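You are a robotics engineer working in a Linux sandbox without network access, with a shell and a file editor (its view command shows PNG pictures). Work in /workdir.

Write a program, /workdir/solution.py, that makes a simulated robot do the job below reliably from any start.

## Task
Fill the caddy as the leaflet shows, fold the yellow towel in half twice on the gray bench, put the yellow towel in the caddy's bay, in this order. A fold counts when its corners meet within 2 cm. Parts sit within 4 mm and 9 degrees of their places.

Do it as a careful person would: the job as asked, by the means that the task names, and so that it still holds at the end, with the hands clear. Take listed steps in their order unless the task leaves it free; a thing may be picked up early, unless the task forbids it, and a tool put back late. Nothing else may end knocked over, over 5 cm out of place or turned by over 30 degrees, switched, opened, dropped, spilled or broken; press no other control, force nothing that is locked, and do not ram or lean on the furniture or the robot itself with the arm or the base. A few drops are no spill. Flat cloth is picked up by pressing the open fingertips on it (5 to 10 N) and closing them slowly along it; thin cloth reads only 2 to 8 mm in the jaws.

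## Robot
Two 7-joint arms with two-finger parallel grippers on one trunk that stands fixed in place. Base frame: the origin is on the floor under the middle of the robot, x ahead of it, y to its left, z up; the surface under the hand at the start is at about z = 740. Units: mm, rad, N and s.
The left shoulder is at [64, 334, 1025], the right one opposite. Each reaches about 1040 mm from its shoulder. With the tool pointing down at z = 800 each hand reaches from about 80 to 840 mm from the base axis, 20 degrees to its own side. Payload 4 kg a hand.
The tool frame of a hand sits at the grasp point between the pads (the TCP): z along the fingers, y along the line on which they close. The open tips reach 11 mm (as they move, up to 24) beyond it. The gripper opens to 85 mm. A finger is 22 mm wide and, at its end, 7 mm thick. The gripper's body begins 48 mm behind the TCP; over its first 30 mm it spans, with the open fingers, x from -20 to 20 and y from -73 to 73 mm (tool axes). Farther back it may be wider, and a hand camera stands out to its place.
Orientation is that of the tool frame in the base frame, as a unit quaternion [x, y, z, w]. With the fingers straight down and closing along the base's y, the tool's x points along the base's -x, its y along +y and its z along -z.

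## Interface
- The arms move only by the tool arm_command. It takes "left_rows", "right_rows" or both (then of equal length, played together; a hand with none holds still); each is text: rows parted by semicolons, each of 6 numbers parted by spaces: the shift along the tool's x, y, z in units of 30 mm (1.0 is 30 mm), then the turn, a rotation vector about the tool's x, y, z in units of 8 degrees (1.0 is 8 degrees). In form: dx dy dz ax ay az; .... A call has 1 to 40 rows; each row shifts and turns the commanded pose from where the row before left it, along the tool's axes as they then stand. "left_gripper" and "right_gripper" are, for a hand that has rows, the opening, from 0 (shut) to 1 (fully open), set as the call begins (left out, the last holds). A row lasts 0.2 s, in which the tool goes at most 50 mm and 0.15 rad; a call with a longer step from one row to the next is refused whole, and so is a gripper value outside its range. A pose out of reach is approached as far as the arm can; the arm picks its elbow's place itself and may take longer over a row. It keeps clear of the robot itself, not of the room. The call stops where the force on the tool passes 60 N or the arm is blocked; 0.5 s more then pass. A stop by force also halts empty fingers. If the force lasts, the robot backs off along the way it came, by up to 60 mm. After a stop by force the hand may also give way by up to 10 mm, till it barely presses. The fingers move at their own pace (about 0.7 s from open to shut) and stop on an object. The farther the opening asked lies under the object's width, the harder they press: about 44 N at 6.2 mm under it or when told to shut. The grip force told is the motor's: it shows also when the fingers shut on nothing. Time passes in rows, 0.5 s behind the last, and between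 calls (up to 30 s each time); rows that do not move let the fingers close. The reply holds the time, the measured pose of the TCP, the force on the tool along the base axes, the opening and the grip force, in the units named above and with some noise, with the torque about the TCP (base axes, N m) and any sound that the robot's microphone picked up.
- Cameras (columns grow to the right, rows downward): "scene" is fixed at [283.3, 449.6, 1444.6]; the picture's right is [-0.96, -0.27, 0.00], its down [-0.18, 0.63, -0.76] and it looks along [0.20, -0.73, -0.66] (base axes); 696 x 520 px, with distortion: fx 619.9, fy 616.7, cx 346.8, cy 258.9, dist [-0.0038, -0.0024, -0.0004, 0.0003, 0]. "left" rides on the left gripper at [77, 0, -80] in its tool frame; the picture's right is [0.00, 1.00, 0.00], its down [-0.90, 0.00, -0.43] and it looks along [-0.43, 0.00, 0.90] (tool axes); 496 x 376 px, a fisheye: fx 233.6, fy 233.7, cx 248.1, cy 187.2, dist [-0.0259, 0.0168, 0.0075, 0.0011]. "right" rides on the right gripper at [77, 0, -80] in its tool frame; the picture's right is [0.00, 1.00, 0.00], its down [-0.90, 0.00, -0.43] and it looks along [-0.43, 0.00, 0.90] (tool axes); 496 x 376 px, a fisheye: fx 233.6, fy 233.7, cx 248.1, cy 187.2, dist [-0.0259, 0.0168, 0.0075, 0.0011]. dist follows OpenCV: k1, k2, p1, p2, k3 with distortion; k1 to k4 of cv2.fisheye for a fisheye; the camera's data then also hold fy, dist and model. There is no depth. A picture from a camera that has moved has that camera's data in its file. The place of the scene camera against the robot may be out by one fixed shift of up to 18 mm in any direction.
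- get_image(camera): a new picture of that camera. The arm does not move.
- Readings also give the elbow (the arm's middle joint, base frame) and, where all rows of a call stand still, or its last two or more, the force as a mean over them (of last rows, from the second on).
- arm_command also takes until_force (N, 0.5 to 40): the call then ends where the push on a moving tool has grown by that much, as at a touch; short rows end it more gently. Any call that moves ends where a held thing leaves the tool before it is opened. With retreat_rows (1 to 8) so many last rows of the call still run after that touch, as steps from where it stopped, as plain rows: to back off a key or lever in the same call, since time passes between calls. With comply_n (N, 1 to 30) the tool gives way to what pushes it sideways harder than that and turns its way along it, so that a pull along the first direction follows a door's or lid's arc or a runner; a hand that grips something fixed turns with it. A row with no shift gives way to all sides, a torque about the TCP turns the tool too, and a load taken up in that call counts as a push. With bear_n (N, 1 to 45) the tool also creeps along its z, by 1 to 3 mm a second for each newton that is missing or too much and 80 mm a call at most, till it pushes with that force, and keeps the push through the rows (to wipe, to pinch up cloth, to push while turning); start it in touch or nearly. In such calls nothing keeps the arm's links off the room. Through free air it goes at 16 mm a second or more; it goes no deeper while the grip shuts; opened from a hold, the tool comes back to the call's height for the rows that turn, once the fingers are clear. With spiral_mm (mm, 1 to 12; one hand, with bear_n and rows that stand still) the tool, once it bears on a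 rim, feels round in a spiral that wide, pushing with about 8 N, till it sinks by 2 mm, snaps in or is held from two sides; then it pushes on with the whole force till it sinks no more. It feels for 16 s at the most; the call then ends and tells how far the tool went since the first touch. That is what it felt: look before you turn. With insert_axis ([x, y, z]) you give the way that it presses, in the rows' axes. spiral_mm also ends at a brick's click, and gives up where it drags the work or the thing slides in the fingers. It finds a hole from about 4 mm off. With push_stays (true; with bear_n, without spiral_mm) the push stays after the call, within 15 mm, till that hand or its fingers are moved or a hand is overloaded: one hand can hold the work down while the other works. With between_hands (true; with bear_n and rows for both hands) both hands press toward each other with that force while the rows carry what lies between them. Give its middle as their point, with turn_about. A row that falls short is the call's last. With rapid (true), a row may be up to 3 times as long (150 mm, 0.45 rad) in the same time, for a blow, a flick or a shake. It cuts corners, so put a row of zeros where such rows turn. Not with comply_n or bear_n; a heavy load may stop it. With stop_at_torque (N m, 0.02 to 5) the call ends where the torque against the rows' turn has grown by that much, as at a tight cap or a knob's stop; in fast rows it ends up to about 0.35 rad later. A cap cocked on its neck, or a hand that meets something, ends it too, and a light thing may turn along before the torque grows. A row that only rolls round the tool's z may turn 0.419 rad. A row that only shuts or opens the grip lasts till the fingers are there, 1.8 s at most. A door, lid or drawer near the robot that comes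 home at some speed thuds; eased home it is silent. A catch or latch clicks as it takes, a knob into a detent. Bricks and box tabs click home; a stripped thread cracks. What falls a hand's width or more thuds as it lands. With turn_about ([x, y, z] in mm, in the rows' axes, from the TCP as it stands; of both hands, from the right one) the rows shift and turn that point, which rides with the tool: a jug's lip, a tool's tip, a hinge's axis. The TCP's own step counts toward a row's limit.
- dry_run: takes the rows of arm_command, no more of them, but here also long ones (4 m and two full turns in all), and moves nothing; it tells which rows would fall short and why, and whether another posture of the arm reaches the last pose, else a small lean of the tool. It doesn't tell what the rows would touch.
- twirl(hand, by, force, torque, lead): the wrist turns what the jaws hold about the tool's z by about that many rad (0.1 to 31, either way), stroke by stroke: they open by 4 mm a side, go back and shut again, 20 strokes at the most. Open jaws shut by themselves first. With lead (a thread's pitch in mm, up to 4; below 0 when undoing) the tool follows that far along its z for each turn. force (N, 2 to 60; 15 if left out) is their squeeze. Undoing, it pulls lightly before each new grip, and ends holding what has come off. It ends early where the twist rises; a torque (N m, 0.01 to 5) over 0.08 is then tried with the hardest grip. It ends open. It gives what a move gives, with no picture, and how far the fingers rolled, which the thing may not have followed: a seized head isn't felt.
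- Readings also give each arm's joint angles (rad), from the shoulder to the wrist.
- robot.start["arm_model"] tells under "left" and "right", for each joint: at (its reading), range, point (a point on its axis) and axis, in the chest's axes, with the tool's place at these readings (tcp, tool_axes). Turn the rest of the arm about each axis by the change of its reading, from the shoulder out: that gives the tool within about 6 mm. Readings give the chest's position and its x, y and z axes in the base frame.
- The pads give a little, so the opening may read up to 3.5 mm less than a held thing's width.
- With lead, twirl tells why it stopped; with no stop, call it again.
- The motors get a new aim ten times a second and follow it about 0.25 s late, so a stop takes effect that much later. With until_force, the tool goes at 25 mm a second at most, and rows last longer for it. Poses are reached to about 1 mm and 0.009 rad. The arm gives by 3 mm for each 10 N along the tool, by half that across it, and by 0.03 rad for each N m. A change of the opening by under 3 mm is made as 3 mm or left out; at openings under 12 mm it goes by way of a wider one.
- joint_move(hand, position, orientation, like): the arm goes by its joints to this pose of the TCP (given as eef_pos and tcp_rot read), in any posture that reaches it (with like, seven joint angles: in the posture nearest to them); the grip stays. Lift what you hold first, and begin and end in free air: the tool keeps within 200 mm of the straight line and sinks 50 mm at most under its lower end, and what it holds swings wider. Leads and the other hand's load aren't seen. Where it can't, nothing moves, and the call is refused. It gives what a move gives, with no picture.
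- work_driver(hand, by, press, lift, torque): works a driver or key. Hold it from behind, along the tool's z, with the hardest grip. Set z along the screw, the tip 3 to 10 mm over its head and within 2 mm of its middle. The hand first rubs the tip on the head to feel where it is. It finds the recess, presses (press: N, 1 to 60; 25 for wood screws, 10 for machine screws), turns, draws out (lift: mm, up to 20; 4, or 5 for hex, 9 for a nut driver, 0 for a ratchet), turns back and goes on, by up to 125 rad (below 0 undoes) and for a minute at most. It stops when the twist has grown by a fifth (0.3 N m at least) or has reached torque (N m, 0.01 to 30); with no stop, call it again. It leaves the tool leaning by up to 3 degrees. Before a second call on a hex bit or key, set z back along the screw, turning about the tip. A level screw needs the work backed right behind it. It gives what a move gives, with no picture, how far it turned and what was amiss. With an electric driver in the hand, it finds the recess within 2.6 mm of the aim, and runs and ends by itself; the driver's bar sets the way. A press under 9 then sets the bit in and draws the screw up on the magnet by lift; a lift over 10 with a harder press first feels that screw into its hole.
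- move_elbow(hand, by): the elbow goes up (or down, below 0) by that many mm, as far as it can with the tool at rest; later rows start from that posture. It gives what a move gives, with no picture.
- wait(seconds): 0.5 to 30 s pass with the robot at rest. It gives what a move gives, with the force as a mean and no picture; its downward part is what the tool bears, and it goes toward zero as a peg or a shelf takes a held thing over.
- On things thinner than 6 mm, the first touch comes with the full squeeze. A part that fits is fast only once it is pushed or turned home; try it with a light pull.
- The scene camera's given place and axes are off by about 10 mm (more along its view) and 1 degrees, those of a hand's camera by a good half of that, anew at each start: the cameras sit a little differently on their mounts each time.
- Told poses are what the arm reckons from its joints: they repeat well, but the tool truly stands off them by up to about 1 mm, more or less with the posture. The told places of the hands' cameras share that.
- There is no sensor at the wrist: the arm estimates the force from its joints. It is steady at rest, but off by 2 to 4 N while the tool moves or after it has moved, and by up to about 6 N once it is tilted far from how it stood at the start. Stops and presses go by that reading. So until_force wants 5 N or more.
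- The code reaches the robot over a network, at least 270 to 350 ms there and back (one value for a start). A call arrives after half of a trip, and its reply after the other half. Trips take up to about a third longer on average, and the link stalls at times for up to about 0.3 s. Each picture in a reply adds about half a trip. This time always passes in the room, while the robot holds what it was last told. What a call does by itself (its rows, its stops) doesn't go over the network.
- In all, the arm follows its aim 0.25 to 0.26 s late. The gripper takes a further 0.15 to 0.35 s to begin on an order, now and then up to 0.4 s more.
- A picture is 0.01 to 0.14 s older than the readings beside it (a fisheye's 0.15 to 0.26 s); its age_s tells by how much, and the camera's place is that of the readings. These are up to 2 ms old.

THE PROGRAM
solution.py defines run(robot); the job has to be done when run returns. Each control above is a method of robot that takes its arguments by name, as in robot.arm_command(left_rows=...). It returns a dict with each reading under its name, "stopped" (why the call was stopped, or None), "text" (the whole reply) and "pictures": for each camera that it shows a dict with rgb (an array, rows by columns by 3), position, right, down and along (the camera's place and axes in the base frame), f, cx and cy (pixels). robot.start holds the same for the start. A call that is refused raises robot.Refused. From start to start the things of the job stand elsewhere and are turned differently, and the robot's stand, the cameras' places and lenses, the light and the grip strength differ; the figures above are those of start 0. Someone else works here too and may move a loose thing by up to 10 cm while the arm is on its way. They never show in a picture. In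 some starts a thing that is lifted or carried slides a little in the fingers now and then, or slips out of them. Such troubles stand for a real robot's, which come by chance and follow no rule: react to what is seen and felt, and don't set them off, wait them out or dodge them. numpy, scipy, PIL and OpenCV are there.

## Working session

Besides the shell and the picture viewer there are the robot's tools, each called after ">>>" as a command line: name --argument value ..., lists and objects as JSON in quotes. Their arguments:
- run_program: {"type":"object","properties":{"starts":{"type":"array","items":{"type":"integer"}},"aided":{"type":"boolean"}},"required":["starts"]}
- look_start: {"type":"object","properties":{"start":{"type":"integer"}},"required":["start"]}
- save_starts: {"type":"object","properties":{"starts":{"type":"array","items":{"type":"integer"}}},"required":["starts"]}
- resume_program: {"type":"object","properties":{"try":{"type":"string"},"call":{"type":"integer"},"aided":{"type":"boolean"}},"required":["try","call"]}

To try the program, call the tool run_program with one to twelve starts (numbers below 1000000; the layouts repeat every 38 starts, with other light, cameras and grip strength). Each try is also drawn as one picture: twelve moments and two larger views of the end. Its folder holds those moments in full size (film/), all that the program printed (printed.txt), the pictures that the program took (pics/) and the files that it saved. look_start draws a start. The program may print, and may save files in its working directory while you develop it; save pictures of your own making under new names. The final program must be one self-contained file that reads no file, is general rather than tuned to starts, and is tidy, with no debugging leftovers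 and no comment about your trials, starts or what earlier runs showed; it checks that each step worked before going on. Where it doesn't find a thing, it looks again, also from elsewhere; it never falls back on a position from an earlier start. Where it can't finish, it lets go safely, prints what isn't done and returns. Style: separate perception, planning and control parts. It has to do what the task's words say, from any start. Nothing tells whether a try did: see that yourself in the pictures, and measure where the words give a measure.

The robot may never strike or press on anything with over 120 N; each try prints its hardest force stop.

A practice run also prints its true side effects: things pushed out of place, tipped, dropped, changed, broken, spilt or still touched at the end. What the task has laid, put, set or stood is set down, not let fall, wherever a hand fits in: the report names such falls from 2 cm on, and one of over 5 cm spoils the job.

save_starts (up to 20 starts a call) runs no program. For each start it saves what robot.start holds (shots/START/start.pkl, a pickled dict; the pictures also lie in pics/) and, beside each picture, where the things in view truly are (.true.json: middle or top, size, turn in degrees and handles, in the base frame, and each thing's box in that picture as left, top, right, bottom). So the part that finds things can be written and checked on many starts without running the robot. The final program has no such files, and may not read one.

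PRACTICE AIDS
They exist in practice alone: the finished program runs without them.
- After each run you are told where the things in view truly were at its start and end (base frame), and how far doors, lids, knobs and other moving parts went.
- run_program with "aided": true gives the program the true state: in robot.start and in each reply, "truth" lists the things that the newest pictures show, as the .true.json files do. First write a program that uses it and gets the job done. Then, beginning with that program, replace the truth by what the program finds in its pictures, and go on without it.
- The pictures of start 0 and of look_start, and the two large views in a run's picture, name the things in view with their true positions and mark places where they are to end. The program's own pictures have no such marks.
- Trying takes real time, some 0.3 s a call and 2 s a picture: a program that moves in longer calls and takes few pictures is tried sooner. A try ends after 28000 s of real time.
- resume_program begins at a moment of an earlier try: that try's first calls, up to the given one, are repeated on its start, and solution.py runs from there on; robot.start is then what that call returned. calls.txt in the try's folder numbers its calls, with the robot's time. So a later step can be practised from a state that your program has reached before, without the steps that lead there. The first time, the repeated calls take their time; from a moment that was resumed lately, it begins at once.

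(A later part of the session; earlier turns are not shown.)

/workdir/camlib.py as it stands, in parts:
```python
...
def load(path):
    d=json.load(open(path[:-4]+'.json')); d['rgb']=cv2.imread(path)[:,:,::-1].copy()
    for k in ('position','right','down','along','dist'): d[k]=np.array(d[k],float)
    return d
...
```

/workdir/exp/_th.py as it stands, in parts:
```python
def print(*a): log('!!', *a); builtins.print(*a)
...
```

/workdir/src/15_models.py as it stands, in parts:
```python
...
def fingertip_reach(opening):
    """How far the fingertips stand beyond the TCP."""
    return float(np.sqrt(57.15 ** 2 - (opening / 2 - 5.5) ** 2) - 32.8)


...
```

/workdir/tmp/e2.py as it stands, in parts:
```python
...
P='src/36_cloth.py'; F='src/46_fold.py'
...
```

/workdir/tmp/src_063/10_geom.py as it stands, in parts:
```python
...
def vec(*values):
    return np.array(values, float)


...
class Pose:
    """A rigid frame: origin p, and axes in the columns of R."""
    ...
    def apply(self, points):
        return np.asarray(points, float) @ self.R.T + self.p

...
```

View /workdir/tmp/m.png

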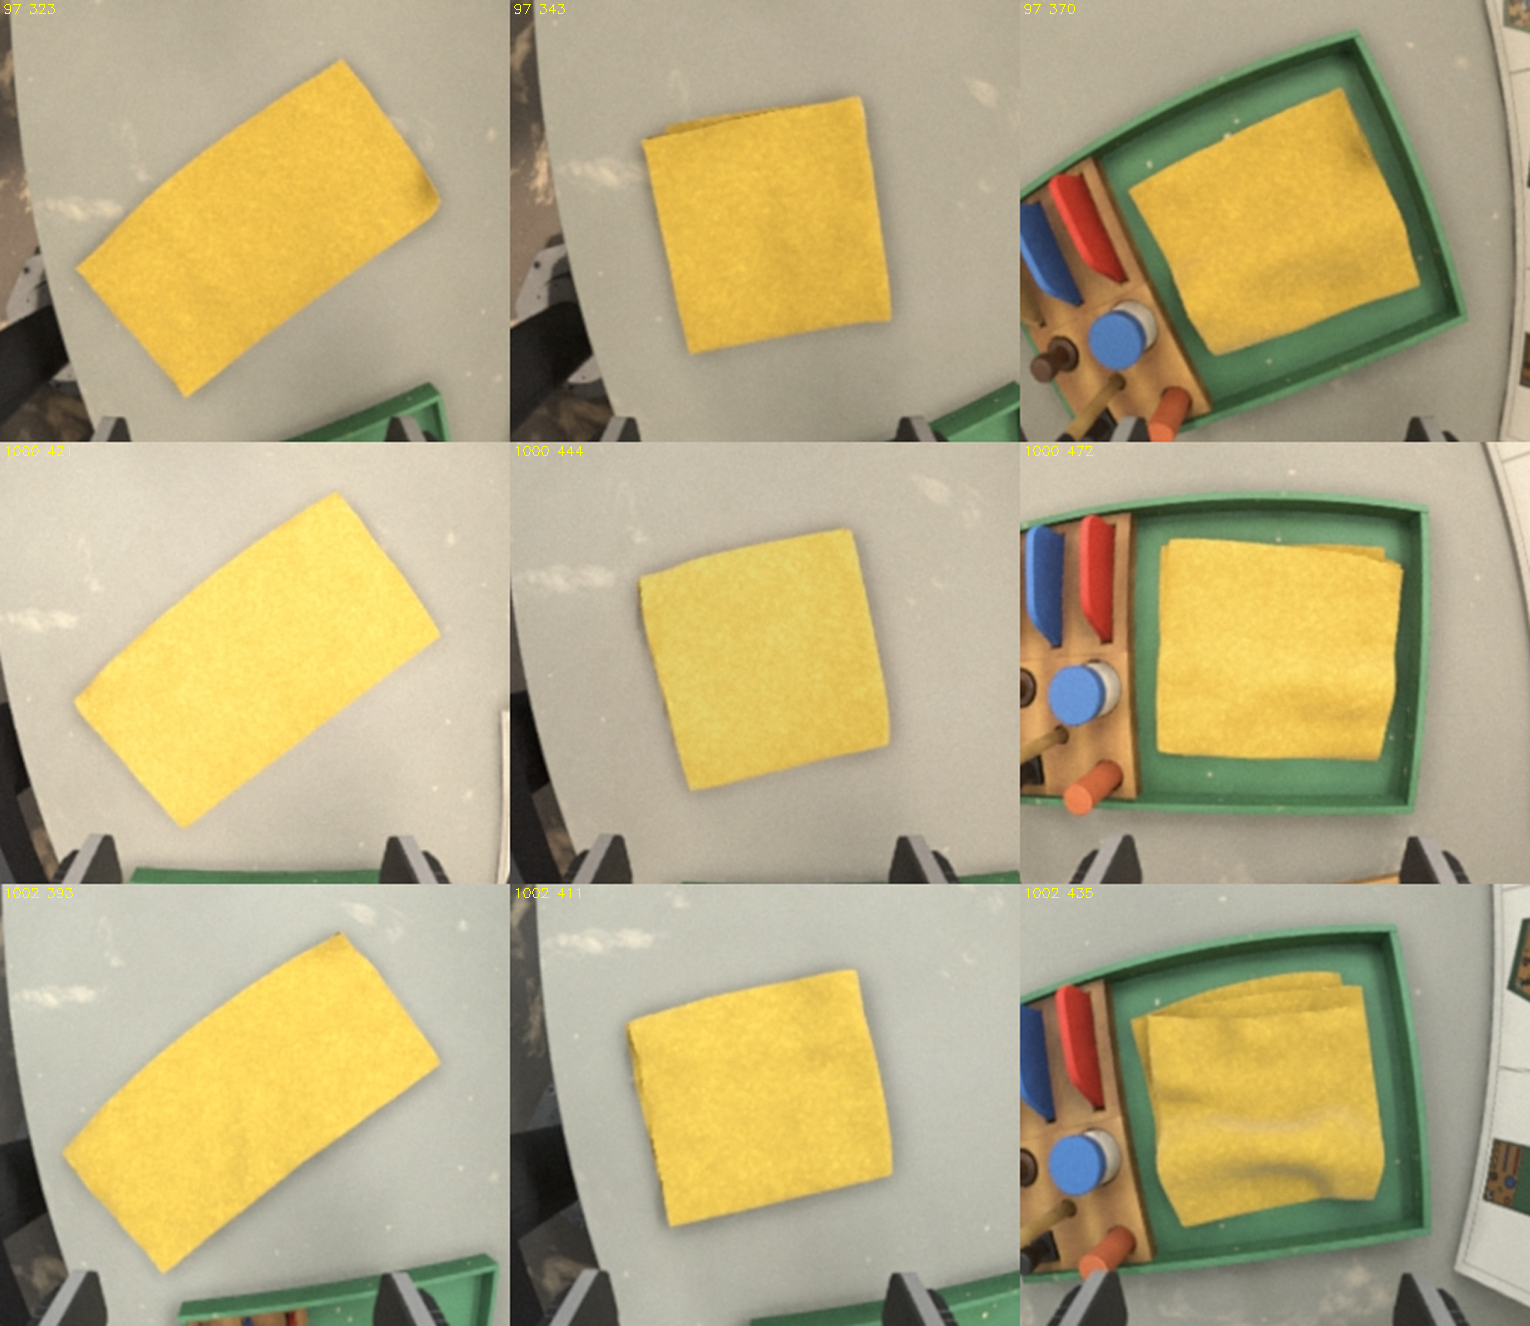

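```bash
cd /workdir; ls -t exp | head -40 | tr '\n' ' '; echo; ls runs | tail -62 | tr '\n' ' '; echo; for f in $(grep -l "stow" exp/*.py); do echo "### $f"; cat $f | cut -c1-210 | head -70; done 2>/dev/null | head -230
```

```text
full.py _th.py lab7.py lab6.py par2.py lab5.py lab4.py q_trials.py lab3.py q.py lab2.py lab1.py tw.py _fh.py _par.py tr.py fill.py t11.py t9.py t7.py t10.py _tw.py t8.py t6.py t5.py t4.py t3.py t2.py t1.py steps.py prof.py data1.py 
039_start8 040_start8 041_start8 042_start7 043_start8 044_start7 045_start13 045_start26 045_start3 045_start9 046_start13 046_start22 046_start29 046_start3 047_start13 047_start22 047_start29 047_start3 048_start10 048_start20 048_start21 048_start33 049_start20 050_start20 051_start20 052_start20 053_start20 054_start39 054_start42 054_start46 054_start54 055_start20 056_start41 056_start48 056_start51 056_start59 057_start41 057_start48 057_start51 057_start59 058_start42 058_start45 058_start46 058_start59 059_start59 060_start46 061_start43 061_start58 061_start67 061_start69 062_start46 062_start58 062_start67 062_start69 063_start64 063_start76 063_start85 063_start97 064_start1000 064_start1001 064_start1002 064_start97 
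### exp/_th.py
def print(*a): log('!!', *a); builtins.print(*a)
def corners(spy): return np.array(spy.truth['yellow towel']['own_corners'], float)
def spread(spy):
    C = corners(spy); return round(max(distance(a, b) for a in C for b in C))
def I(a): return str(np.round(a).astype(int).tolist()).replace(', ', ',')
class Enough(Exception): pass
def towel_hook(spy, limit=99, until=9999):
    count = [0]
    def before(name):
        f = getattr(Folder, name)
        def g(self, *a, **k):
            count[0] += 1
            if count[0] > limit or spy.last['time'] > until: raise Enough()
            log('!! STEP', name, f'#{spy.n} t{spy.last["time"]}'); return f(self, *a, **k)
        setattr(Folder, name, g)
    for n in ('fetch', 'open_out', 'lay_anew', 'fold_sheet', 'fold_strip', 'stow'): before(n)
    def looked(self, o, *a, **k):
        sc = self.scene
        pickle.dump(dict(bench=sc.bench, frames=[(f.p, f.R) for f in (sc.caddy, sc.board, sc.leaflet)], mount=self.right.mount), open('scene.pkl', 'wb'))
        if 'yellow towel' not in spy.truth: return
        C = corners(spy); p = o.panel(10)
        m = misfit(p, self.sheet, self.folds, self.flap)
        if m < 5:
            F = Pose(p.middle, rot_z(p.direction)); L = F.local(C)
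            pairs = sorted(distance(a, b) for a, b in itertools.combinations(C, 2))
            log(f'!!   panel#{spy.n} f{self.folds} m{m:.2f}', I(p.middle[:2]), round(p.direction), 'L', p.lengths, 'W', p.widths, 'stray', I(p.strays), 'blunt', I(p.blunts), 'C', I(L), I([pairs[:4], pairs[:2], 
        else: log(f'!!   look#{spy.n}', f'area {o.area / np.prod(TOWEL):.2f}', 'cut', len(o.cut), 'flaws', I([h.flaw for h in hems(o)]), 'C', I(C - self.site.corner))
    wrapm(Folder, 'look', looked)
    def pinched(self, r, holds, station, *a, **k):
        if 'yellow towel' not in spy.truth: return
        C = corners(spy)
        log('!!   pinch', *[f"{arm.side[0]} w{arm.width} at{I(self.fingertips(arm)[:2] - self.site.corner[:2])} corner {min(distance(c, arm.pose.apply(FINGERTIPS)) for c in C):.0f}" for arm in holds])
    wrapm(Folder, 'pinch', pinched)
    wrapm(Folder, 'gather', lambda self, r, poses, op, *a: all(self.has_cloth(arm) for arm in poses) or log(f'!!   MISS#{spy.n} op{op}', *[f'{arm.side[0]} w{arm.width} lean{180 - tilt_of(arm.pose):.0f}' for arm
    def caught(self, r, arm):
        C = corners(spy); k = np.argmin([distance(c, arm.pose.p) for c in C])
        log(f'!!   caught {arm.side[0]} w{arm.width} L{r:.0f} corner{k}', I(arm.pose.local(C[k])), 'z', I(C[:, 2]))
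    wrapm(Folder, 'catch_lowest', caught)
    f = hanging_tip
    def tip(views, top, bite):
        t = f(views, top, bite); C = corners(spy); log('!!   tip', None if t is None else I(t - top), 'true', I(C[C[:, 2].argmin()] - top)); return t
    globals()['hanging_tip'] = tip
def load_scene(rig, run):
    d = pickle.load(open(f'/workdir/runs/{run}/scene.pkl', 'rb')); rig.right.mount = d['mount']
    return Scene(d['bench'], *[Pose(*f) for f in d['frames']])
def trace_hook(spy):
    def show(tag, self):
        if 'yellow towel' in spy.truth and self.folds: log(f'!!     {tag}#{spy.n}', f'w{self.left.width}/{self.right.width}', spread(spy), I(corners(spy) - self.site.corner))
    wrapm(Folder, 'pinch', lambda self, *a, **k: show('pinched', self))
    wrapm(Folder, 'flatten_corners', lambda self, *a, **k: show('patted', self))
    wrapm(Folder, 'unpleat', lambda self, *a, **k: show('unpleated', self))
### exp/lab1.py
PLAN = {3: 'nf nf fw fw n0 n0', 13: 'fw fw n0 n0 nf nf', 22: 'n0 n0 nf nf fw fw', 29: 'nf nf n0 n0 fw fw'}
def run(robot):
    spy = Spy(robot); rig = Rig(spy); towel_hook(spy, 20, 640); mode = ['fw']; last_way = [1]
    def rel(F):
        s, half = pair_pinch(*map(F.fingertips, F.arms)); return I(Pose(s.point, rot_z(s.direction)).local(corners(spy)))
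    def put_down(self, holds, length, way):
        m = mode[0]; last_way[0] = way
        last = Station(self.place + vec(way * length / 2, 0, 6 if m == 'nf' else 12), 0, way * 15 if m == 'nf' else 0)
        log('!!   hang', m, way, f'half{holds[self.left].aside:.0f} len{length}', rel(self), [a.width for a in self.arms], [a.force[1] for a in self.arms])
        self.convey(holds, laying(last, length, way)); log('!!   laid', rel(self))
        if m == 'fw':
            rig.play({arm: [arm.aim] for arm in self.arms}, 28, 0); log('!!   open', rel(self)); self.left.look()
            rig.move({arm: [arm.aim.shifted(vec(x, SIDES[arm.side] * y, z)) for x, y, z in ((0, 0, -8), (50, 8, -8), (55, 8, 80))] for arm in self.arms}, 15, settle=0)
        else:
            self.release(list(holds), 40 if m == 'nf' else 28)
        self.left.look()
    Folder.put_down = put_down
    try:
        scene = load_scene(rig, f'046_start{START}'); F = Folder(rig, scene); todo = PLAN[START].split(); first = True
        while todo:
            try:
                F.rest(F.left); o = F.look(F.place, 400, 3); p = o.panel(10); reaches = {arm.side: arm.reach for arm in F.arms}
                if caddy_gaps(o.border, scene.caddy).min() < 0: F.fetch()
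                elif o.area < 0.5 * np.prod(TOWEL) or best_hem(p, reaches).flaw > 80: mode[0] = 'fw'; first = True; F.open_out(o)
                else:
                    H = list(hems(p)); h = best_hem(p, reaches) if first else H[0 if last_way[0] > 0 else 2]; first = False
                    mode[0] = todo.pop(0)
                    if h.way > 0 and mode[0] == 'fw': mode[0] = 'nf'
                    if mode[0] == 'fw': h.way = 1
                    F.lay_anew(h)
            except (Trouble, spy.Refused) as t: print('trouble', t); F.let_go()
        Folder.is_neat = lambda s, p, f: misfit(p, f) < 2
        F.fold_and_stow(); print('DONE', spread(spy), I(scene.caddy.local(corners(spy))))
    except (Trouble, Enough) as t: print('FAILED', t)
### exp/lab2.py
def run(robot):
    spy = Spy(robot); rig = Rig(spy)
    variants = list({21: (70, 85, 55), 10: (85, 55, 70), 20: (55, 70, 85), 33: (85, 70, 55)}[START % 38])
    def rel(self, tag, direction, pic=False):
        mid = (self.left.pose.apply(FINGERTIPS) + self.right.pose.apply(FINGERTIPS)) / 2
        log(f'!!     {tag}#{spy.n} w{self.left.width}/{self.right.width}', I(Pose(at_height(mid, BENCH_Z), rot_z(direction)).local(corners(spy))))
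        if pic: self.left.look()
    def lay_doubled(self, holds, start, last, length):
        two = self.folds == 1
        stations = laying(last, length, 25)
        self.folds, self.layings = self.folds + 1, 0
        rel(self, 'pinched', start.direction, two)
        self.convey(holds, turning(start, stations[0], 0) + stations[:6]); rel(self, 'hang', last.direction, two)
        self.convey(holds, stations[6:]); rel(self, 'laid', last.direction)
        if two:
            last = last.moved(50, -4)
            self.convey(holds, [last]); rel(self, 'dragged', last.direction, True)
        self.place = at_height(last.moved(-length / 2).point, BENCH_Z)
        self.release(list(holds), 16); rel(self, 'released', last.direction, two)
    Folder.lay_doubled = lay_doubled
    def fold_strip(self, panel):
        start, half = middle_pinch(panel)
        holds = {self.left: Hold(half - 16, 90), self.right: Hold(9 - half, -90, -8)}
        op = variants.pop(0); log('!!   variant', op)
        self.pinch(holds, start.moved(-4), op, 10)
        self.lay_doubled(holds, start, Station(self.site.at(185, 115, 12), 0, -30), panel.lengths.mean() / 2 - 30 + (70 - op) / 2)
    Folder.fold_strip = fold_strip
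    def stow(self, panel):
        holds, half = {self.right: Hold(0, 90)}, panel.lengths.mean() / 2
        start = Station(panel.middle, panel.direction).moved(half + 4 - 31)
        self.pinch(holds, start, 62, 10, -29)
        self.place = self.scene.caddy.apply(BAY_MIDDLE)
        self.convey(holds, stowing(start.moved(-29), self.scene.caddy, half - 44), 13)
        self.release([self.right], 62)
    Folder.stow = stow
    def is_neat(self, panel, folds):
        m = misfit(panel, self.sheet if folds else sheet_size(panel), folds)
        if self.folds == 2: return folds == 2 and m < 3 and (len(variants) < 2 or spy.last['time'] > 480)
        return m < (1.0, 1.8)[folds]
    Folder.is_neat = is_neat
    towel_hook(spy, 30, 760)
    try:
        scene, views = survey(rig); folder = Folder(rig, scene)
        calibrate_camera(rig.right, scene, views); scene.bench = find_bench(views); log('> mount', rig.right.mount.round(2).tolist())
        folder.fold_and_stow(); print('DONE', spread(spy), I(scene.caddy.local(corners(spy))))
    except (Trouble, Enough) as t: print('FAILED', t)
### exp/lab3.py
def run(robot):
    global STOW_PINCH
    STOW_PINCH = {4: 44, 8: 62, 16: 44, 1: 62}.get(START % 38, STOW_PINCH)
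    spy = Spy(robot); rig = Rig(spy)
    def rel(self, tag, direction, pic=False):
        mid = (self.left.pose.apply(FINGERTIPS) + self.right.pose.apply(FINGERTIPS)) / 2
        log(f'!!     {tag}#{spy.n} w{self.left.width}/{self.right.width}', I(Pose(at_height(mid, BENCH_Z), rot_z(direction)).local(corners(spy))))
        if pic: self.left.look()
    def lay_doubled(self, holds, start, last, length):
        stations = laying(last, length, 25)
        self.folds, self.layings = self.folds + 1, 0
        rel(self, 'pinched', start.direction, True)
        self.convey(holds, turning(start, stations[0], 0) + stations[:5]); rel(self, 'hang', last.direction)
        self.place = at_height(last.moved(-length / 2).point, BENCH_Z)
        self.lay(holds, stations[6:], 16)
    Folder.lay_doubled = lay_doubled
    neat = Folder.is_neat
    Folder.is_neat = lambda self, panel, folds: neat(self, panel, folds) or (folds and misfit(panel, self.sheet, folds) < 1.6)
    towel_hook(spy, 30, 480)
    try:
        scene, views = survey(rig); folder = Folder(rig, scene)
        calibrate_camera(rig.right, scene, views); scene.bench = find_bench(views); log('> mount', rig.right.mount.round(2).tolist())
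        folder.fold_and_stow(); print('DONE', spread(spy), I(scene.caddy.local(corners(spy))))
    except (Trouble, Enough) as t: print('FAILED', t)
### exp/lab4.py
def run(robot):
    global FOUR_LAYERS
    if START % 38 == 13: FOUR_LAYERS = 99
    spy = Spy(robot); rig = Rig(spy)
    def rel(self, tag, direction, pic=False):
        mid = (self.left.pose.apply(FINGERTIPS) + self.right.pose.apply(FINGERTIPS)) / 2
        log(f'!!     {tag}#{spy.n} w{self.left.width}/{self.right.width}', I(Pose(at_height(mid, BENCH_Z), rot_z(direction)).local(corners(spy))))
        if pic: self.left.look()
    def lay_doubled(self, holds, start, last, length):
        stations = laying(last, length, 25)
        self.folds, self.layings = self.folds + 1, 0
        rel(self, 'pinched', start.direction)
        self.convey(holds, turning(start, stations[0], 0) + stations[:5]); rel(self, 'hang', last.direction, True)
        self.place = at_height(last.moved(-length / 2).point, BENCH_Z)
        self.lay(holds, stations[6:], 16)
    Folder.lay_doubled = lay_doubled
    neat = Folder.is_neat
    def lab_neat(self, panel, folds): return misfit(panel, self.sheet, folds) < 1.8 if folds else neat(self, panel, 0)
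    Folder.is_neat = lab_neat
    wrapm(Folder, 'smooth', lambda self, r, arms, op: log(f'!!   smoothed#{spy.n}', [a.width for a in arms], spread(spy), I(corners(spy) - self.right.pose.apply(FINGERTIPS))))
    towel_hook(spy, 30, 440)
    try:
        scene, views = survey(rig); folder = Folder(rig, scene)
        calibrate_camera(rig.right, scene, views); scene.bench = find_bench(views); log('> mount', rig.right.mount.round(2).tolist())
        folder.fold_and_stow(); print('DONE', spread(spy), I(scene.caddy.local(corners(spy))))
        arm = rig.right
        for force, sweep in ((10, -19),):
            if spy.last['time'] > 440: break
            panel = folder.look(folder.place, 270, 16).panel(scene.caddy.yaw - 90)
            holds, start = {arm: Hold(0, 90)}, Station(at_height(panel.middle, FLOOR_Z), panel.direction).moved(panel.lengths.mean() / 2 - 38)
            folder.pinch(holds, start, 42, force, sweep); log('!!   again', force, sweep, spread(spy))
            folder.convey(holds, [start.moved(sweep, 60), start.moved(0, 14)], 13)
            folder.smooth([arm], 42); arm.look()
            print('AGAIN', spread(spy), I(scene.caddy.local(corners(spy))))
    except (Trouble, Enough) as t: print('FAILED', t)
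### exp/lab5.py
LIMIT = 520
def run(robot):
    spy = Spy(robot); rig = Rig(spy)
    def rel(self, tag, direction, pic=False):
        mid = (self.left.pose.apply(FINGERTIPS) + self.right.pose.apply(FINGERTIPS)) / 2
        log(f'!!     {tag}#{spy.n} w{self.left.width}/{self.right.width}', I(Pose(at_height(mid, BENCH_Z), rot_z(direction)).local(corners(spy))))
        if pic: self.left.look()
    def hang(self, tag):
        l, r = self.left.pose.apply(FINGERTIPS), self.right.pose.apply(FINGERTIPS); C = corners(spy) - (l + r) / 2
        o = np.argsort(C[:, 2]); lo = o[:2][np.argsort(-C[o[:2], 1])]; hi = o[2:][np.argsort(-C[o[2:], 1])]
        log(f'!!     {tag}#{spy.n} d{distance(l, r):.0f} w{self.left.width}/{self.right.width} top', I(C[hi]), 'low', I(C[lo]))
    taut = Folder.tauten
    def tauten(self):
        half = taut(self); hang(self, 'taut')
        if START % 2 == 0:
            rig.play({a: [a.aim.shifted(vec(x, 0, 0)) for x in (65, -65, 0)] for a in self.arms}, settle=6, rapid=True); hang(self, 'shaken')
        return half
    Folder.tauten = tauten
    def lay_doubled(self, holds, start, last, length):
        stations = laying(last, length, trail=25)
        self.folds, self.layings = self.folds + 1, 0
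        rel(self, 'pinched', start.direction)
        self.convey(holds, turning(start, stations[0], 0) + stations[:5]); rel(self, 'hang', last.direction)
        self.place = at_height(last.moved(-length / 2).point, BENCH_Z)
        self.lay(holds, stations[6:], 16)
    Folder.lay_doubled = lay_doubled
    neat = Folder.is_neat
    def lab_neat(self, panel, folds): return misfit(panel, self.sheet, folds) < 1.8 if folds else neat(self, panel, 0)
    Folder.is_neat = lab_neat
    own = lambda self: I(Pose(self.right.pose.apply(FINGERTIPS), rot_z(self.right.pose.yaw - 90)).local(corners(spy)))
    unp = Folder.unpleat
    def unpleat(self, holds, stations):
        log(f'!!     held#{spy.n} w{self.right.width}/{self.right.grip_force:.0f}', spread(spy), own(self)); self.right.look()
        unp(self, holds, stations); log(f'!!     unpleated#{spy.n}', spread(spy), own(self))
```

```bash
cd /workdir; grep -n "held#\|unpleated#\|smoothed#\|again" runs/05[4-9]*/log.txt runs/06[0-2]*/log.txt | cut -c1-170 | head -40; cat exp/q_trials.py exp/lab6.py | cut -c1-200; grep -A22 "STEP stow" runs/063_start85/log.txt | cut -c1-200
```

```text
runs/056_start41/log.txt:153:!!   smoothed#127 [42.2] 290 [[51,183,3],[-185,48,3],[-192,33,2],[54,186,0]]
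runs/057_start48/log.txt:221:!!   smoothed#181 [42.0] 86 [[73,169,-57],[75,85,-76],[82,163,-61],[77,162,-57]]
runs/058_start46/log.txt:164:!!     held#133 w8.0/25 20 [[-86,58,-7],[-88,60,-9],[-77,67,-10],[-73,66,4]]
runs/058_start46/log.txt:173:!!     unpleated#141 22 [[-110,68,-67],[-110,69,-69],[-110,71,-71],[-92,75,-59]]
runs/058_start46/log.txt:194:!!     held#156 w10.4/24 15 [[-62,73,-6],[-62,75,-7],[-62,77,-9],[-50,78,0]]
runs/058_start46/log.txt:202:!!     unpleated#163 18 [[-91,76,-69],[-91,76,-70],[-91,78,-72],[-77,80,-61]]
runs/058_start46/log.txt:218:!!     held#174 w8.8/22 11 [[-56,76,-6],[-56,78,-7],[-55,79,-9],[-48,79,-1]]
runs/058_start46/log.txt:226:!!     unpleated#181 13 [[-86,74,-69],[-85,76,-70],[-86,77,-71],[-77,76,-62]]
runs/058_start59/log.txt:147:!!   smoothed#123 [42.4, 42.0] 285
runs/061_start43/log.txt:165:!!     smoothed#135 w37.1/3.1 [[-127,84,1],[133,76,1],[144,71,1],[-145,73,1]]
runs/061_start43/log.txt:180:!!     smoothed#147 w36.8/3.1 [[-134,74,1],[116,81,1],[132,78,1],[-148,64,1]]
runs/061_start43/log.txt:214:!!     held#173 w10.1/33 31 [[-69,66,-8],[-60,79,-10],[-66,76,-9],[-82,57,-10]]
runs/061_start43/log.txt:221:!!     unpleated#179 28 [[-100,68,-65],[-100,74,-66],[-96,79,-66],[-114,59,-68]]
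runs/061_start58/log.txt:244:!!     held#201 w8.4/20 20 [[-59,75,2],[-58,75,-11],[-48,82,-11],[-60,75,3]]
runs/061_start58/log.txt:252:!!     unpleated#208 20 [[-96,81,-58],[-96,82,-70],[-94,90,-73],[-95,79,-57]]
runs/061_start67/log.txt:163:!!     smoothed#135 w36.7/3.2 [[-147,70,1],[144,71,1],[125,89,6],[-137,75,2]]
runs/061_start67/log.txt:194:!!     held#158 w5.6/38 31 [[-77,70,-8],[-72,69,-9],[-50,85,-10],[-61,76,-7]]
runs/061_start67/log.txt:202:!!     unpleated#165 34 [[-109,80,-72],[-105,78,-73],[-79,94,-73],[-95,81,-68]]
runs/061_start69/log.txt:171:!!     held#139 w7.5/25 8 [[-58,76,-4],[-64,73,-7],[-62,77,-9],[-57,71,-10]]
runs/061_start69/log.txt:178:!!     unpleated#145 9 [[-92,78,-64],[-99,74,-68],[-97,78,-70],[-92,75,-72]]
def true_frame(direction):
    C = corners(spy); C[:, 2] = BENCH_Z; m = C.mean(axis=0); loc = Pose(m, rot_z(direction)).local(C)
    pick = lambda sx, sy: C[(loc[:, :2] @ (sx, sy)).argmax()]
    return Panel(np.array([pick(1, 1), pick(-1, 1), pick(-1, -1), pick(1, -1)]), None, None)
def p1(op, ol, orr, force=7, inset=13, steps=(), pics=''):
    R.look(); P = true_frame(5); c = P.corners; d = P.direction
    across = heading(d + 90)
    st, half = pair_pinch((c[0] + c[1]) / 2 + ol * heading(d) - inset * across, (c[2] + c[3]) / 2 + orr * heading(d) + inset * across)
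    holds = {L: Hold(half, 90), R: Hold(-half, 90)}
    hover(holds, st, op)
    gather({a: h.pose(a.reach, st.moved(up=8), op, 0.05) for a, h in holds.items()}, op, force, steps, pics)
    rel('pinch', st.direction, 'l')
    rig.move({a: [h.pose(a.reach, st.moved(up=175))] for a, h in holds.items()}, 28, settle=4)
    rel('hang', st.direction)
def f1():
    o = F.look(F.place, 400, 3); F.fold_sheet(o.panel(10)); rel('fold1', -62)
    F.rest(L); o = F.look(F.place, 330, 5); P = o.panel(10); out('   strip', f'#{spy.n}', I(P.middle), round(P.direction), P.lengths, P.widths, I(Pose(P.middle, rot_z(P.direction)).local(corners(spy))
def p2(op, ol=0, orr=0, inset=16, force=10, steps=(), pics='', lay=True, look=True):
    F.folds = 1; F.place = F.site.at(200, 130)
    o = find_towel([R.look()], F.scene, 5); P = o.panel(20); c = P.corners; d = P.direction
    across = heading(d + 90)
    st, half = pair_pinch((c[0] + c[1]) / 2 + ol * heading(d) - inset * across, (c[2] + c[3]) / 2 + orr * heading(d) + 9 * across)
    holds = {L: Hold(half, 90, -max(inset - 16, 0) / 4), R: Hold(-half, -90, -8)}
    for arm in (R, L): arm.go(holds[arm].pose(arm.reach, st.moved(up=50), op), Relief(F.scene), op)
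    rel('before', st.direction)
    gather({a: h.pose(a.reach, st.moved(up=8), op, 0.05) for a, h in holds.items()}, op, force, steps, pics)
    F.squeeze([L, R])
    rel('pinch', st.direction, 'l')
    length = P.lengths.mean() / 2 - (19 if op < 55 else 36)
    last = Station(F.site.at(205, 115, 12), 0, -30); stations = laying(last, length, 25)
    F.convey(holds, turning(st, stations[0], 0) + stations[:6]); rel('hang', 0, 'l')
    if lay:
        F.convey(holds, stations[6:]); F.release([L, R], 16); rel('released', 0, 'l'); out('   spread', spread(spy))
def sheet():
    F.rest(L); o = F.look(F.place, 400, 3); P = o.panel(10); out('   sheet', f'#{spy.n}', I(P.middle - F.site.corner), round(P.direction), P.lengths, P.widths, I(P.strays), I(P.blunts), I(Pose(P.middl
def relay(o=None, k=0):
    o = o or find_towel([R.look()], F.scene, 3)
    w = F.wipe
    def wipe(holds, station): rel('laid', 0, 'l'); w(holds, station)
    F.wipe = wipe
    F.lay_anew(list(hems(o))[k]); F.wipe = w; return sheet()
LIMIT = 540
def run(robot):
    spy = Spy(robot); rig = Rig(spy)
    def rel(self, tag, direction, pic=False):
        mid = (self.left.pose.apply(FINGERTIPS) + self.right.pose.apply(FINGERTIPS)) / 2
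        log(f'!!     {tag}#{spy.n} w{self.left.width}/{self.right.width}', I(Pose(at_height(mid, BENCH_Z), rot_z(direction)).local(corners(spy))))
        if pic: self.left.look()
    def hang(self, tag):
        l, r = self.left.pose.apply(FINGERTIPS), self.right.pose.apply(FINGERTIPS); C = corners(spy) - (l + r) / 2
        o = np.argsort(C[:, 2]); lo = o[:2][np.argsort(-C[o[:2], 1])]; hi = o[2:][np.argsort(-C[o[2:], 1])]
        log(f'!!     {tag}#{spy.n} d{distance(l, r):.0f} w{self.left.width}/{self.right.width} top', I(C[hi]), 'low', I(C[lo]))
    wrapm(Folder, 'tauten', lambda self, r: hang(self, 'taut'))
    def lay_doubled(self, holds, start, last, length):
        stations = laying(last, length, trail=25)
        self.folds, self.layings = self.folds + 1, 0
        rel(self, 'pinched', start.direction)
        self.convey(holds, turning(start, stations[0], 0) + stations[:5]); rel(self, 'hang', last.direction)
        self.place = at_height(last.moved(-length / 2).point, BENCH_Z)
        self.lay(holds, stations[6:], 16)
    Folder.lay_doubled = lay_doubled
    neat = Folder.is_neat
    Folder.is_neat = lambda self, panel, folds, limit=1.0: neat(self, panel, folds, 1.8 if folds else 1.0)
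    gat = Folder.gather
    def gather(self, poses, opening, *a):
        if opening == RIDGE_PINCH: rel(self, 'ridge', 28, True)
        gat(self, poses, opening, *a)
    Folder.gather = gather
    own = lambda self: I(Pose(self.right.pose.apply(FINGERTIPS), rot_z(self.right.pose.yaw - 90)).local(corners(spy)))
    unp = Folder.unpleat
    def unpleat(self, holds, stations):
        log(f'!!     held#{spy.n} w{self.right.width}/{self.right.grip_force:.0f}', spread(spy), own(self))
        unp(self, holds, stations); log(f'!!     unpleated#{spy.n}', spread(spy), own(self))
    Folder.unpleat = unpleat
    sto = Folder.stow
    def stow(self, panel):
        C = corners(spy); top = C[C[:, 2].argmax()]; arm = self.right
        if top[2] > BENCH_Z + 11:
            st = Station(at_height(top + 8 * unit(panel.middle - top), BENCH_Z), panel.direction); h = Hold(0, 90)
            arm.go(h.pose(arm.reach, st.moved(up=60)), Relief(self.scene), 0)
            self.press({arm: h.pressing(arm.reach, st, 0)}, 12); arm.hold_still(8, bear_n=12); z = corners(spy)[:, 2] - BENCH_Z
            arm.shift(60 * UP, settle=3); log('!!     patted', I(C[:, 2] - BENCH_Z), I(z), I(corners(spy)[:, 2] - BENCH_Z), spread(spy))
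        sto(self, panel)
    Folder.stow = stow
    wrapm(Folder, 'smooth', lambda self, r, arm, op: rel(self, 'smoothed', 28))
    towel_hook(spy, 30, LIMIT)
    try:
        scene, views = survey(rig); folder = Folder(rig, scene)
        calibrate_camera(rig.right, scene, views); scene.bench = find_bench(views); log('> mount', rig.right.mount.round(2).tolist())
        while True:
            folder.fold_and_stow(); print('DONE', spread(spy), I(scene.caddy.local(corners(spy))))
            panel = folder.look(folder.place, 270, 11).panel(scene.caddy.yaw - 90); log('!!   bay L', panel.lengths, 'W', panel.widths, I(panel.strays), I(panel.blunts))
            if spy.last['time'] > LIMIT - 190: break
            folder.fetch()
    except (Trouble, Enough) as t: print('FAILED', t)
!! STEP stow #314 t702.5
  #315 arm_c t704.4 r1485 r[459.8  85.8 827.3] F[1.1 1.  1.8] w80.4/0 q[-0.4  1.3  0.4  1.   0.5] {'right_gripper': 0.94} 
  #316 arm_c t705.7 r1487 r[459.7  86.  805.7] F[0.4 1.9 0.7] w80.1/0 q[-0.4  1.3  0.4  1.   0.5] {'right_gripper': 0.94} 
  #317 arm_c t708.5 r1493 r[460.   85.3 760.2] F[ 2.  -0.1  0.4] w80.4/0 q[-0.4  1.3  0.4  0.9  0.5] {'until_force': 13} 
  #318 arm_c t710.9 r1504 r[461.5  86.4 755.5] F[ 1.6 -2.4  9.5] w81.6/4 q[-0.4  1.3  0.4  0.9  0.5] {'bear_n': 10} 
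  #319 arm_c t715.6 r1528 r[425.9  86.9 767.8] F[ 2.7 -0.7 10. ] w9.9/31 q[-0.4  1.4  0.4  0.9  0.4] {'bear_n': 10, 'right_gripper': 0.0} 
  #320 arm_c t716.8 r1534 r[422.4  85.2 775. ] F[ 0.2 -1.1  0.4] w9.6/30 q[-0.4  1.4  0.4  0.9  0.4]  
!!   pinch r w9.6 at[128,115] corner 96
!!     pinched#320 w15.9/9.6 13 [[61,194,2],[60,196,7],[67,189,7],[71,194,1]]
  #321 arm_c t725.5 r1576 r[ 570.1 -202.8  779.8] F[-1.   0.2  2.2] w7.2/22 q[-0.3  1.5 -0.   0.8  0.1]  
  #322 arm_c t727.2 r1584 r[ 571.4 -202.   775.4] F[-0.5  0.6  4.2] w7.2/22 q[-0.3  1.5 -0.   0.8  0.1] {'until_force': 9} stopped in row 2 (right hand): the force on the tool changed by as much as 
  #323 arm_c t729.5 r1593 r[ 571.8 -201.8  774.9] F[-1.2  0.5  6. ] w7.2/22 q[-0.3  1.5 -0.   0.8  0.1] {'bear_n': 6} 
  #324 arm_c t731.6 r1602 r[ 570.8 -201.7  772.8] F[0.9 0.  1.6] w80.4/0 q[-0.3  1.6 -0.   0.7  0.1] {'bear_n': 6, 'right_gripper': 0.94} 
  #325 arm_c t734.1 r1611 r[ 577.5 -233.2  763.8] F[1.  1.  3.1] w81.9/1 q[-0.3  1.5 -0.   0.8  0.2] {'bear_n': 6} 
  #326 arm_c t735.9 r1616 r[ 577.4 -232.7  842.2] F[ 0.   0.6 -0.3] w80.4/0 q[-0.3  1.5 -0.1  0.9  0.1]  
!!     unpleated#326 w15.9/80.4 16 [[329,-75,8],[330,-74,14],[335,-89,11],[331,-81,7]]
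  #327 arm_c t738.0 r1619 r[ 456.6 -223.5  947. ] F[1.7 1.5 2.1] w80.4/0 q[-0.3  1.9  0.1  0.8 -0.1]  
#328 img right
> caddy True [516.01, -207.76] 10.52 [516.0, -207.0, 755.0] 10.0
  #329 arm_c t741.9 r1623 r[ 559.5 -258.6  916.9] F[-0.8  1.3  0.8] w85.2/0 q[-0.5  1.5  0.2  1.   1.2] {'right_gripper': 1.0} 
#330 img right
!!   panel#330 f2 m1.58 [566,-194] 14 L [158.9 157.2] W [149.5 146. ] stray [3,4,2,4] blunt [5,1,2,5] C [[77,73,8],[78,74,14],[79,58,11],[77,67,7]] [16]
  #331 arm_c t746.3 r1627 l[ 399.3  329.7 1089.8] F[-2.2 -0.5 -1.1] w15.9/0 q[-0.2  1.6  0.   1.4  0.3]  
```

```bash
cd /workdir; cat > tmp/tr.py <<'E'
exec(open('dev.py').read())
for run,a,b,fl in (('063_start76',345,357,740),('063_start85',318,326,740),('061_start69',136,146,740),('058_start46',130,142,740)):
    T=pickle.load(open(f'runs/{run}/trace.pkl','rb')); print(run)
    L={int(m[1]):m[2] for m in re.finditer(r'#(\d+) arm_c.*? F(\[.*?\] w\S+)',open(f'runs/{run}/log.txt').read())}
    for t in T:
        if a<=t['n']<=b:
            p,q,w=t['right']; P=Pose(p,Rotation.from_quat(q).as_matrix()); r=fingertip_reach(w)
            tips=[P.apply(vec(0,s*(w/2+3.5),r))-[0,0,fl] for s in (1,-1)]
            print(t['n'],L.get(t['n']),'z',P.R[:,2].round(2).tolist(),'tips',*tips)
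E
python3 tmp/tr.py
```

```text
063_start76
345 [-0.6 -1.   9.3] w80.7/2 z [-0.0, -0.0, -1.0] tips [503.   72.3   3.1] [415.3  69.5   3.3]
346 [ 3.7  0.3 11.1] w10.8/44 z [0.02, 0.0, -1.0] tips [433.9  71.5   3.7] [416.1  71.1   3.4]
347 [-0.2  1.   8.3] w18.5/1 z [-0.23, -0.0, -0.97] tips [435.7  71.3   1.9] [410.9  70.5   7.7]
348 [0.6 0.5 9.8] w11.7/35 z [-0.23, -0.0, -0.97] tips [432.   70.7   2.7] [413.9  70.3   7.1]
349 [-1.1 -3.6 11.1] w11.7/35 z [0.01, 0.0, -1.0] tips [432.1  71.    3.3] [413.4  70.6   3.2]
350 [-0.3 -1.9  0. ] w11.7/34 z [0.0, 0.0, -1.0] tips [431.   69.9  10.6] [412.3  69.5  10.5]
351 [ 0.4 -0.1  2.1] w5.5/27 z [0.01, -0.14, -0.99] tips [ 585.9 -206.1   17. ] [ 585.6 -193.8   15.3]
352 [-1.2 -0.3  0.2] w5.5/26 z [-0.0, 0.26, -0.97] tips [ 585.7 -205.5   15. ] [ 585.4 -193.4   18.2]
353 [-1.2 -0.5  2.8] w5.5/27 z [0.0, 0.26, -0.97] tips [ 586.9 -205.3   12.2] [ 586.6 -193.2   15.4]
354 [-0.9  0.2  5.9] w5.5/26 z [0.0, 0.26, -0.97] tips [ 586.8 -205.1   11.8] [ 586.5 -193.    15.1]
355 [-0.2 -1.3  2.6] w80.1/0 z [-0.01, 0.26, -0.97] tips [ 586.6 -243.9   11.3] [ 584.5 -159.8   33.7]
356 [-0.4  1.8  4.1] w80.7/1 z [-0.0, 0.26, -0.97] tips [ 587.4 -277.8    2.7] [ 585.5 -193.    25.1]
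357 [-1.   0.4 -0.2] w80.1/0 z [-0.0, 0.26, -0.97] tips [ 587.3 -276.5   82.2] [ 585.4 -192.4  104.6]
063_start85
318 [ 1.6 -2.4  9.5] w81.6/4 z [0.0, 0.0, -1.0] tips [505.8  87.    3.5] [417.2  85.8   3.2]
319 [ 2.7 -0.7 10. ] w9.9/31 z [0.01, 0.01, -1.0] tips [434.5  87.3   3.5] [417.6  87.    3.4]
320 [ 0.2 -1.1  0.4] w9.6/30 z [-0.0, 0.0, -1.0] tips [430.7  85.4  10.7] [414.1  85.1  10.7]
321 [-1.   0.2  2.2] w7.2/22 z [-0.04, 0.25, -0.97] tips [ 570.3 -203.5   14.5] [ 567.8 -189.9   18.1]
322 [-0.5  0.6  4.2] w7.2/22 z [-0.04, 0.25, -0.97] tips [ 571.7 -202.6   10.1] [ 569.2 -189.1   13.7]
323 [-1.2  0.5  6. ] w7.2/22 z [-0.04, 0.25, -0.97] tips [ 572.1 -202.4    9.6] [ 569.6 -188.9   13.2]
324 [0.9 0.  1.6] w80.4/0 z [-0.04, 0.26, -0.97] tips [ 578.1 -240.     9.3] [ 562.5 -157.    31.9]
325 [1.  1.  3.1] w81.9/1 z [-0.04, 0.26, -0.97] tips [ 585.  -272.3    0.7] [ 569.1 -187.9   23.7]
326 [ 0.   0.6 -0.3] w80.4/0 z [-0.04, 0.26, -0.97] tips [ 584.7 -270.9   78.7] [ 569.2 -188.   101.4]
061_start69
136 [-0.2 -1.4  1.6] w80.4/0 z [0.0, -0.0, -1.0] tips [489.6  71.4   8.1] [402.2  70.4   7.9]
137 [-2.5 -2.4 11.8] w81.3/6 z [0.01, 0.0, -1.0] tips [492.3  72.3   4.2] [404.   72.1   3.3]
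138 [ 2.9 -0.5  8.7] w8.1/26 z [0.01, 0.0, -1.0] tips [418.3  72.7   3.7] [403.2  72.6   3.5]
139 [-0.7 -1.4 -1.3] w7.5/25 z [0.01, -0.0, -1.0] tips [415.3  70.5  10.4] [400.8  70.4  10.3]
140 [-1.9 -0.8  0.9] w6.3/21 z [-0.04, 0.26, -0.97] tips [ 478.6 -219.8   13.6] [ 476.6 -207.2   17. ]
141 [-1.5 -0.2  3.1] w6.3/22 z [-0.04, 0.26, -0.97] tips [ 479.3 -219.2   11.2] [ 477.3 -206.6   14.6]
142 [-0.5 -0.5  5.7] w6.3/22 z [-0.04, 0.26, -0.97] tips [ 479.2 -219.2   10.8] [ 477.2 -206.5   14.2]
143 [ 1.2 -0.8  0.5] w80.1/0 z [-0.05, 0.26, -0.97] tips [ 484.5 -257.9   10.3] [ 471.1 -174.9   33.1]
144 [0.6 1.5 1.7] w81.9/0 z [-0.05, 0.25, -0.97] tips [ 490.  -290.3   -0.4] [ 476.2 -205.6   22.6]
145 [-0.7 -0.4  0.3] w80.1/0 z [-0.05, 0.25, -0.97] tips [ 489.5 -288.7   78.6] [ 476.1 -205.6  101.2]
146 [-2.4 -0.2 -1. ] w80.1/0 z [0.15, 0.09, -0.98] tips [ 393.4 -287.4  194. ] [ 349.7 -212.1  194. ]
058_start46
130 [ 2.5 -0.5  7.9] w18.3/0 z [-0.23, 0.01, -0.97] tips [539.   49.9   2.2] [514.4  50.7   8. ]
131 [ 2.4 -0.4  6.8] w8.8/25 z [-0.23, 0.01, -0.97] tips [533.5  49.6   3.1] [518.1  50.2   6.8]
132 [-0.6 -1.7  8.7] w8.8/24 z [0.0, 0.0, -1.0] tips [533.4  50.3   3.7] [517.6  50.9   3.7]
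133 [-0.4 -1.4  0.9] w8.0/25 z [-0.0, 0.0, -1.0] tips [530.6  49.3  11.1] [515.6  49.9  11.2]
135 [ 1.  -1.2  1. ] w5.6/18 z [-0.03, -0.25, -0.97] tips [ 722.  -314.2   34.5] [ 723.3 -302.1   31.3]
136 [ 1.2 -1.9  2.9] w5.6/18 z [0.03, 0.25, -0.97] tips [ 721.3 -319.8   14.6] [ 722.6 -307.7   17.8]
137 [ 0.5 -1.7  2.6] w5.6/18 z [0.03, 0.26, -0.97] tips [ 722.8 -319.9   10.8] [ 724.  -307.8   14.1]
138 [-0.7 -1.9  5.1] w5.6/19 z [0.04, 0.26, -0.97] tips [ 723.2 -319.6   10. ] [ 724.5 -307.5   13.3]
139 [ 0.2 -0.5  3.6] w80.4/0 z [0.03, 0.26, -0.97] tips [ 719.3 -358.3    8.8] [ 727.5 -274.3   31.4]
140 [ 0.9 -0.6  2.8] w82.0/0 z [0.03, 0.25, -0.97] tips [ 715.6 -392.     0.3] [ 724.2 -306.5   23.1]
141 [-0.8 -0.8  0.1] w79.9/0 z [0.03, 0.26, -0.97] tips [ 715.4 -390.4   78.1] [ 723.8 -306.9  100.6]
142 [ 1.1 -1.1  1.2] w79.9/0 z [0.18, -0.0, -0.98] tips [ 603.9 -366.3  195. ] [ 604.4 -279.4  195. ]
```

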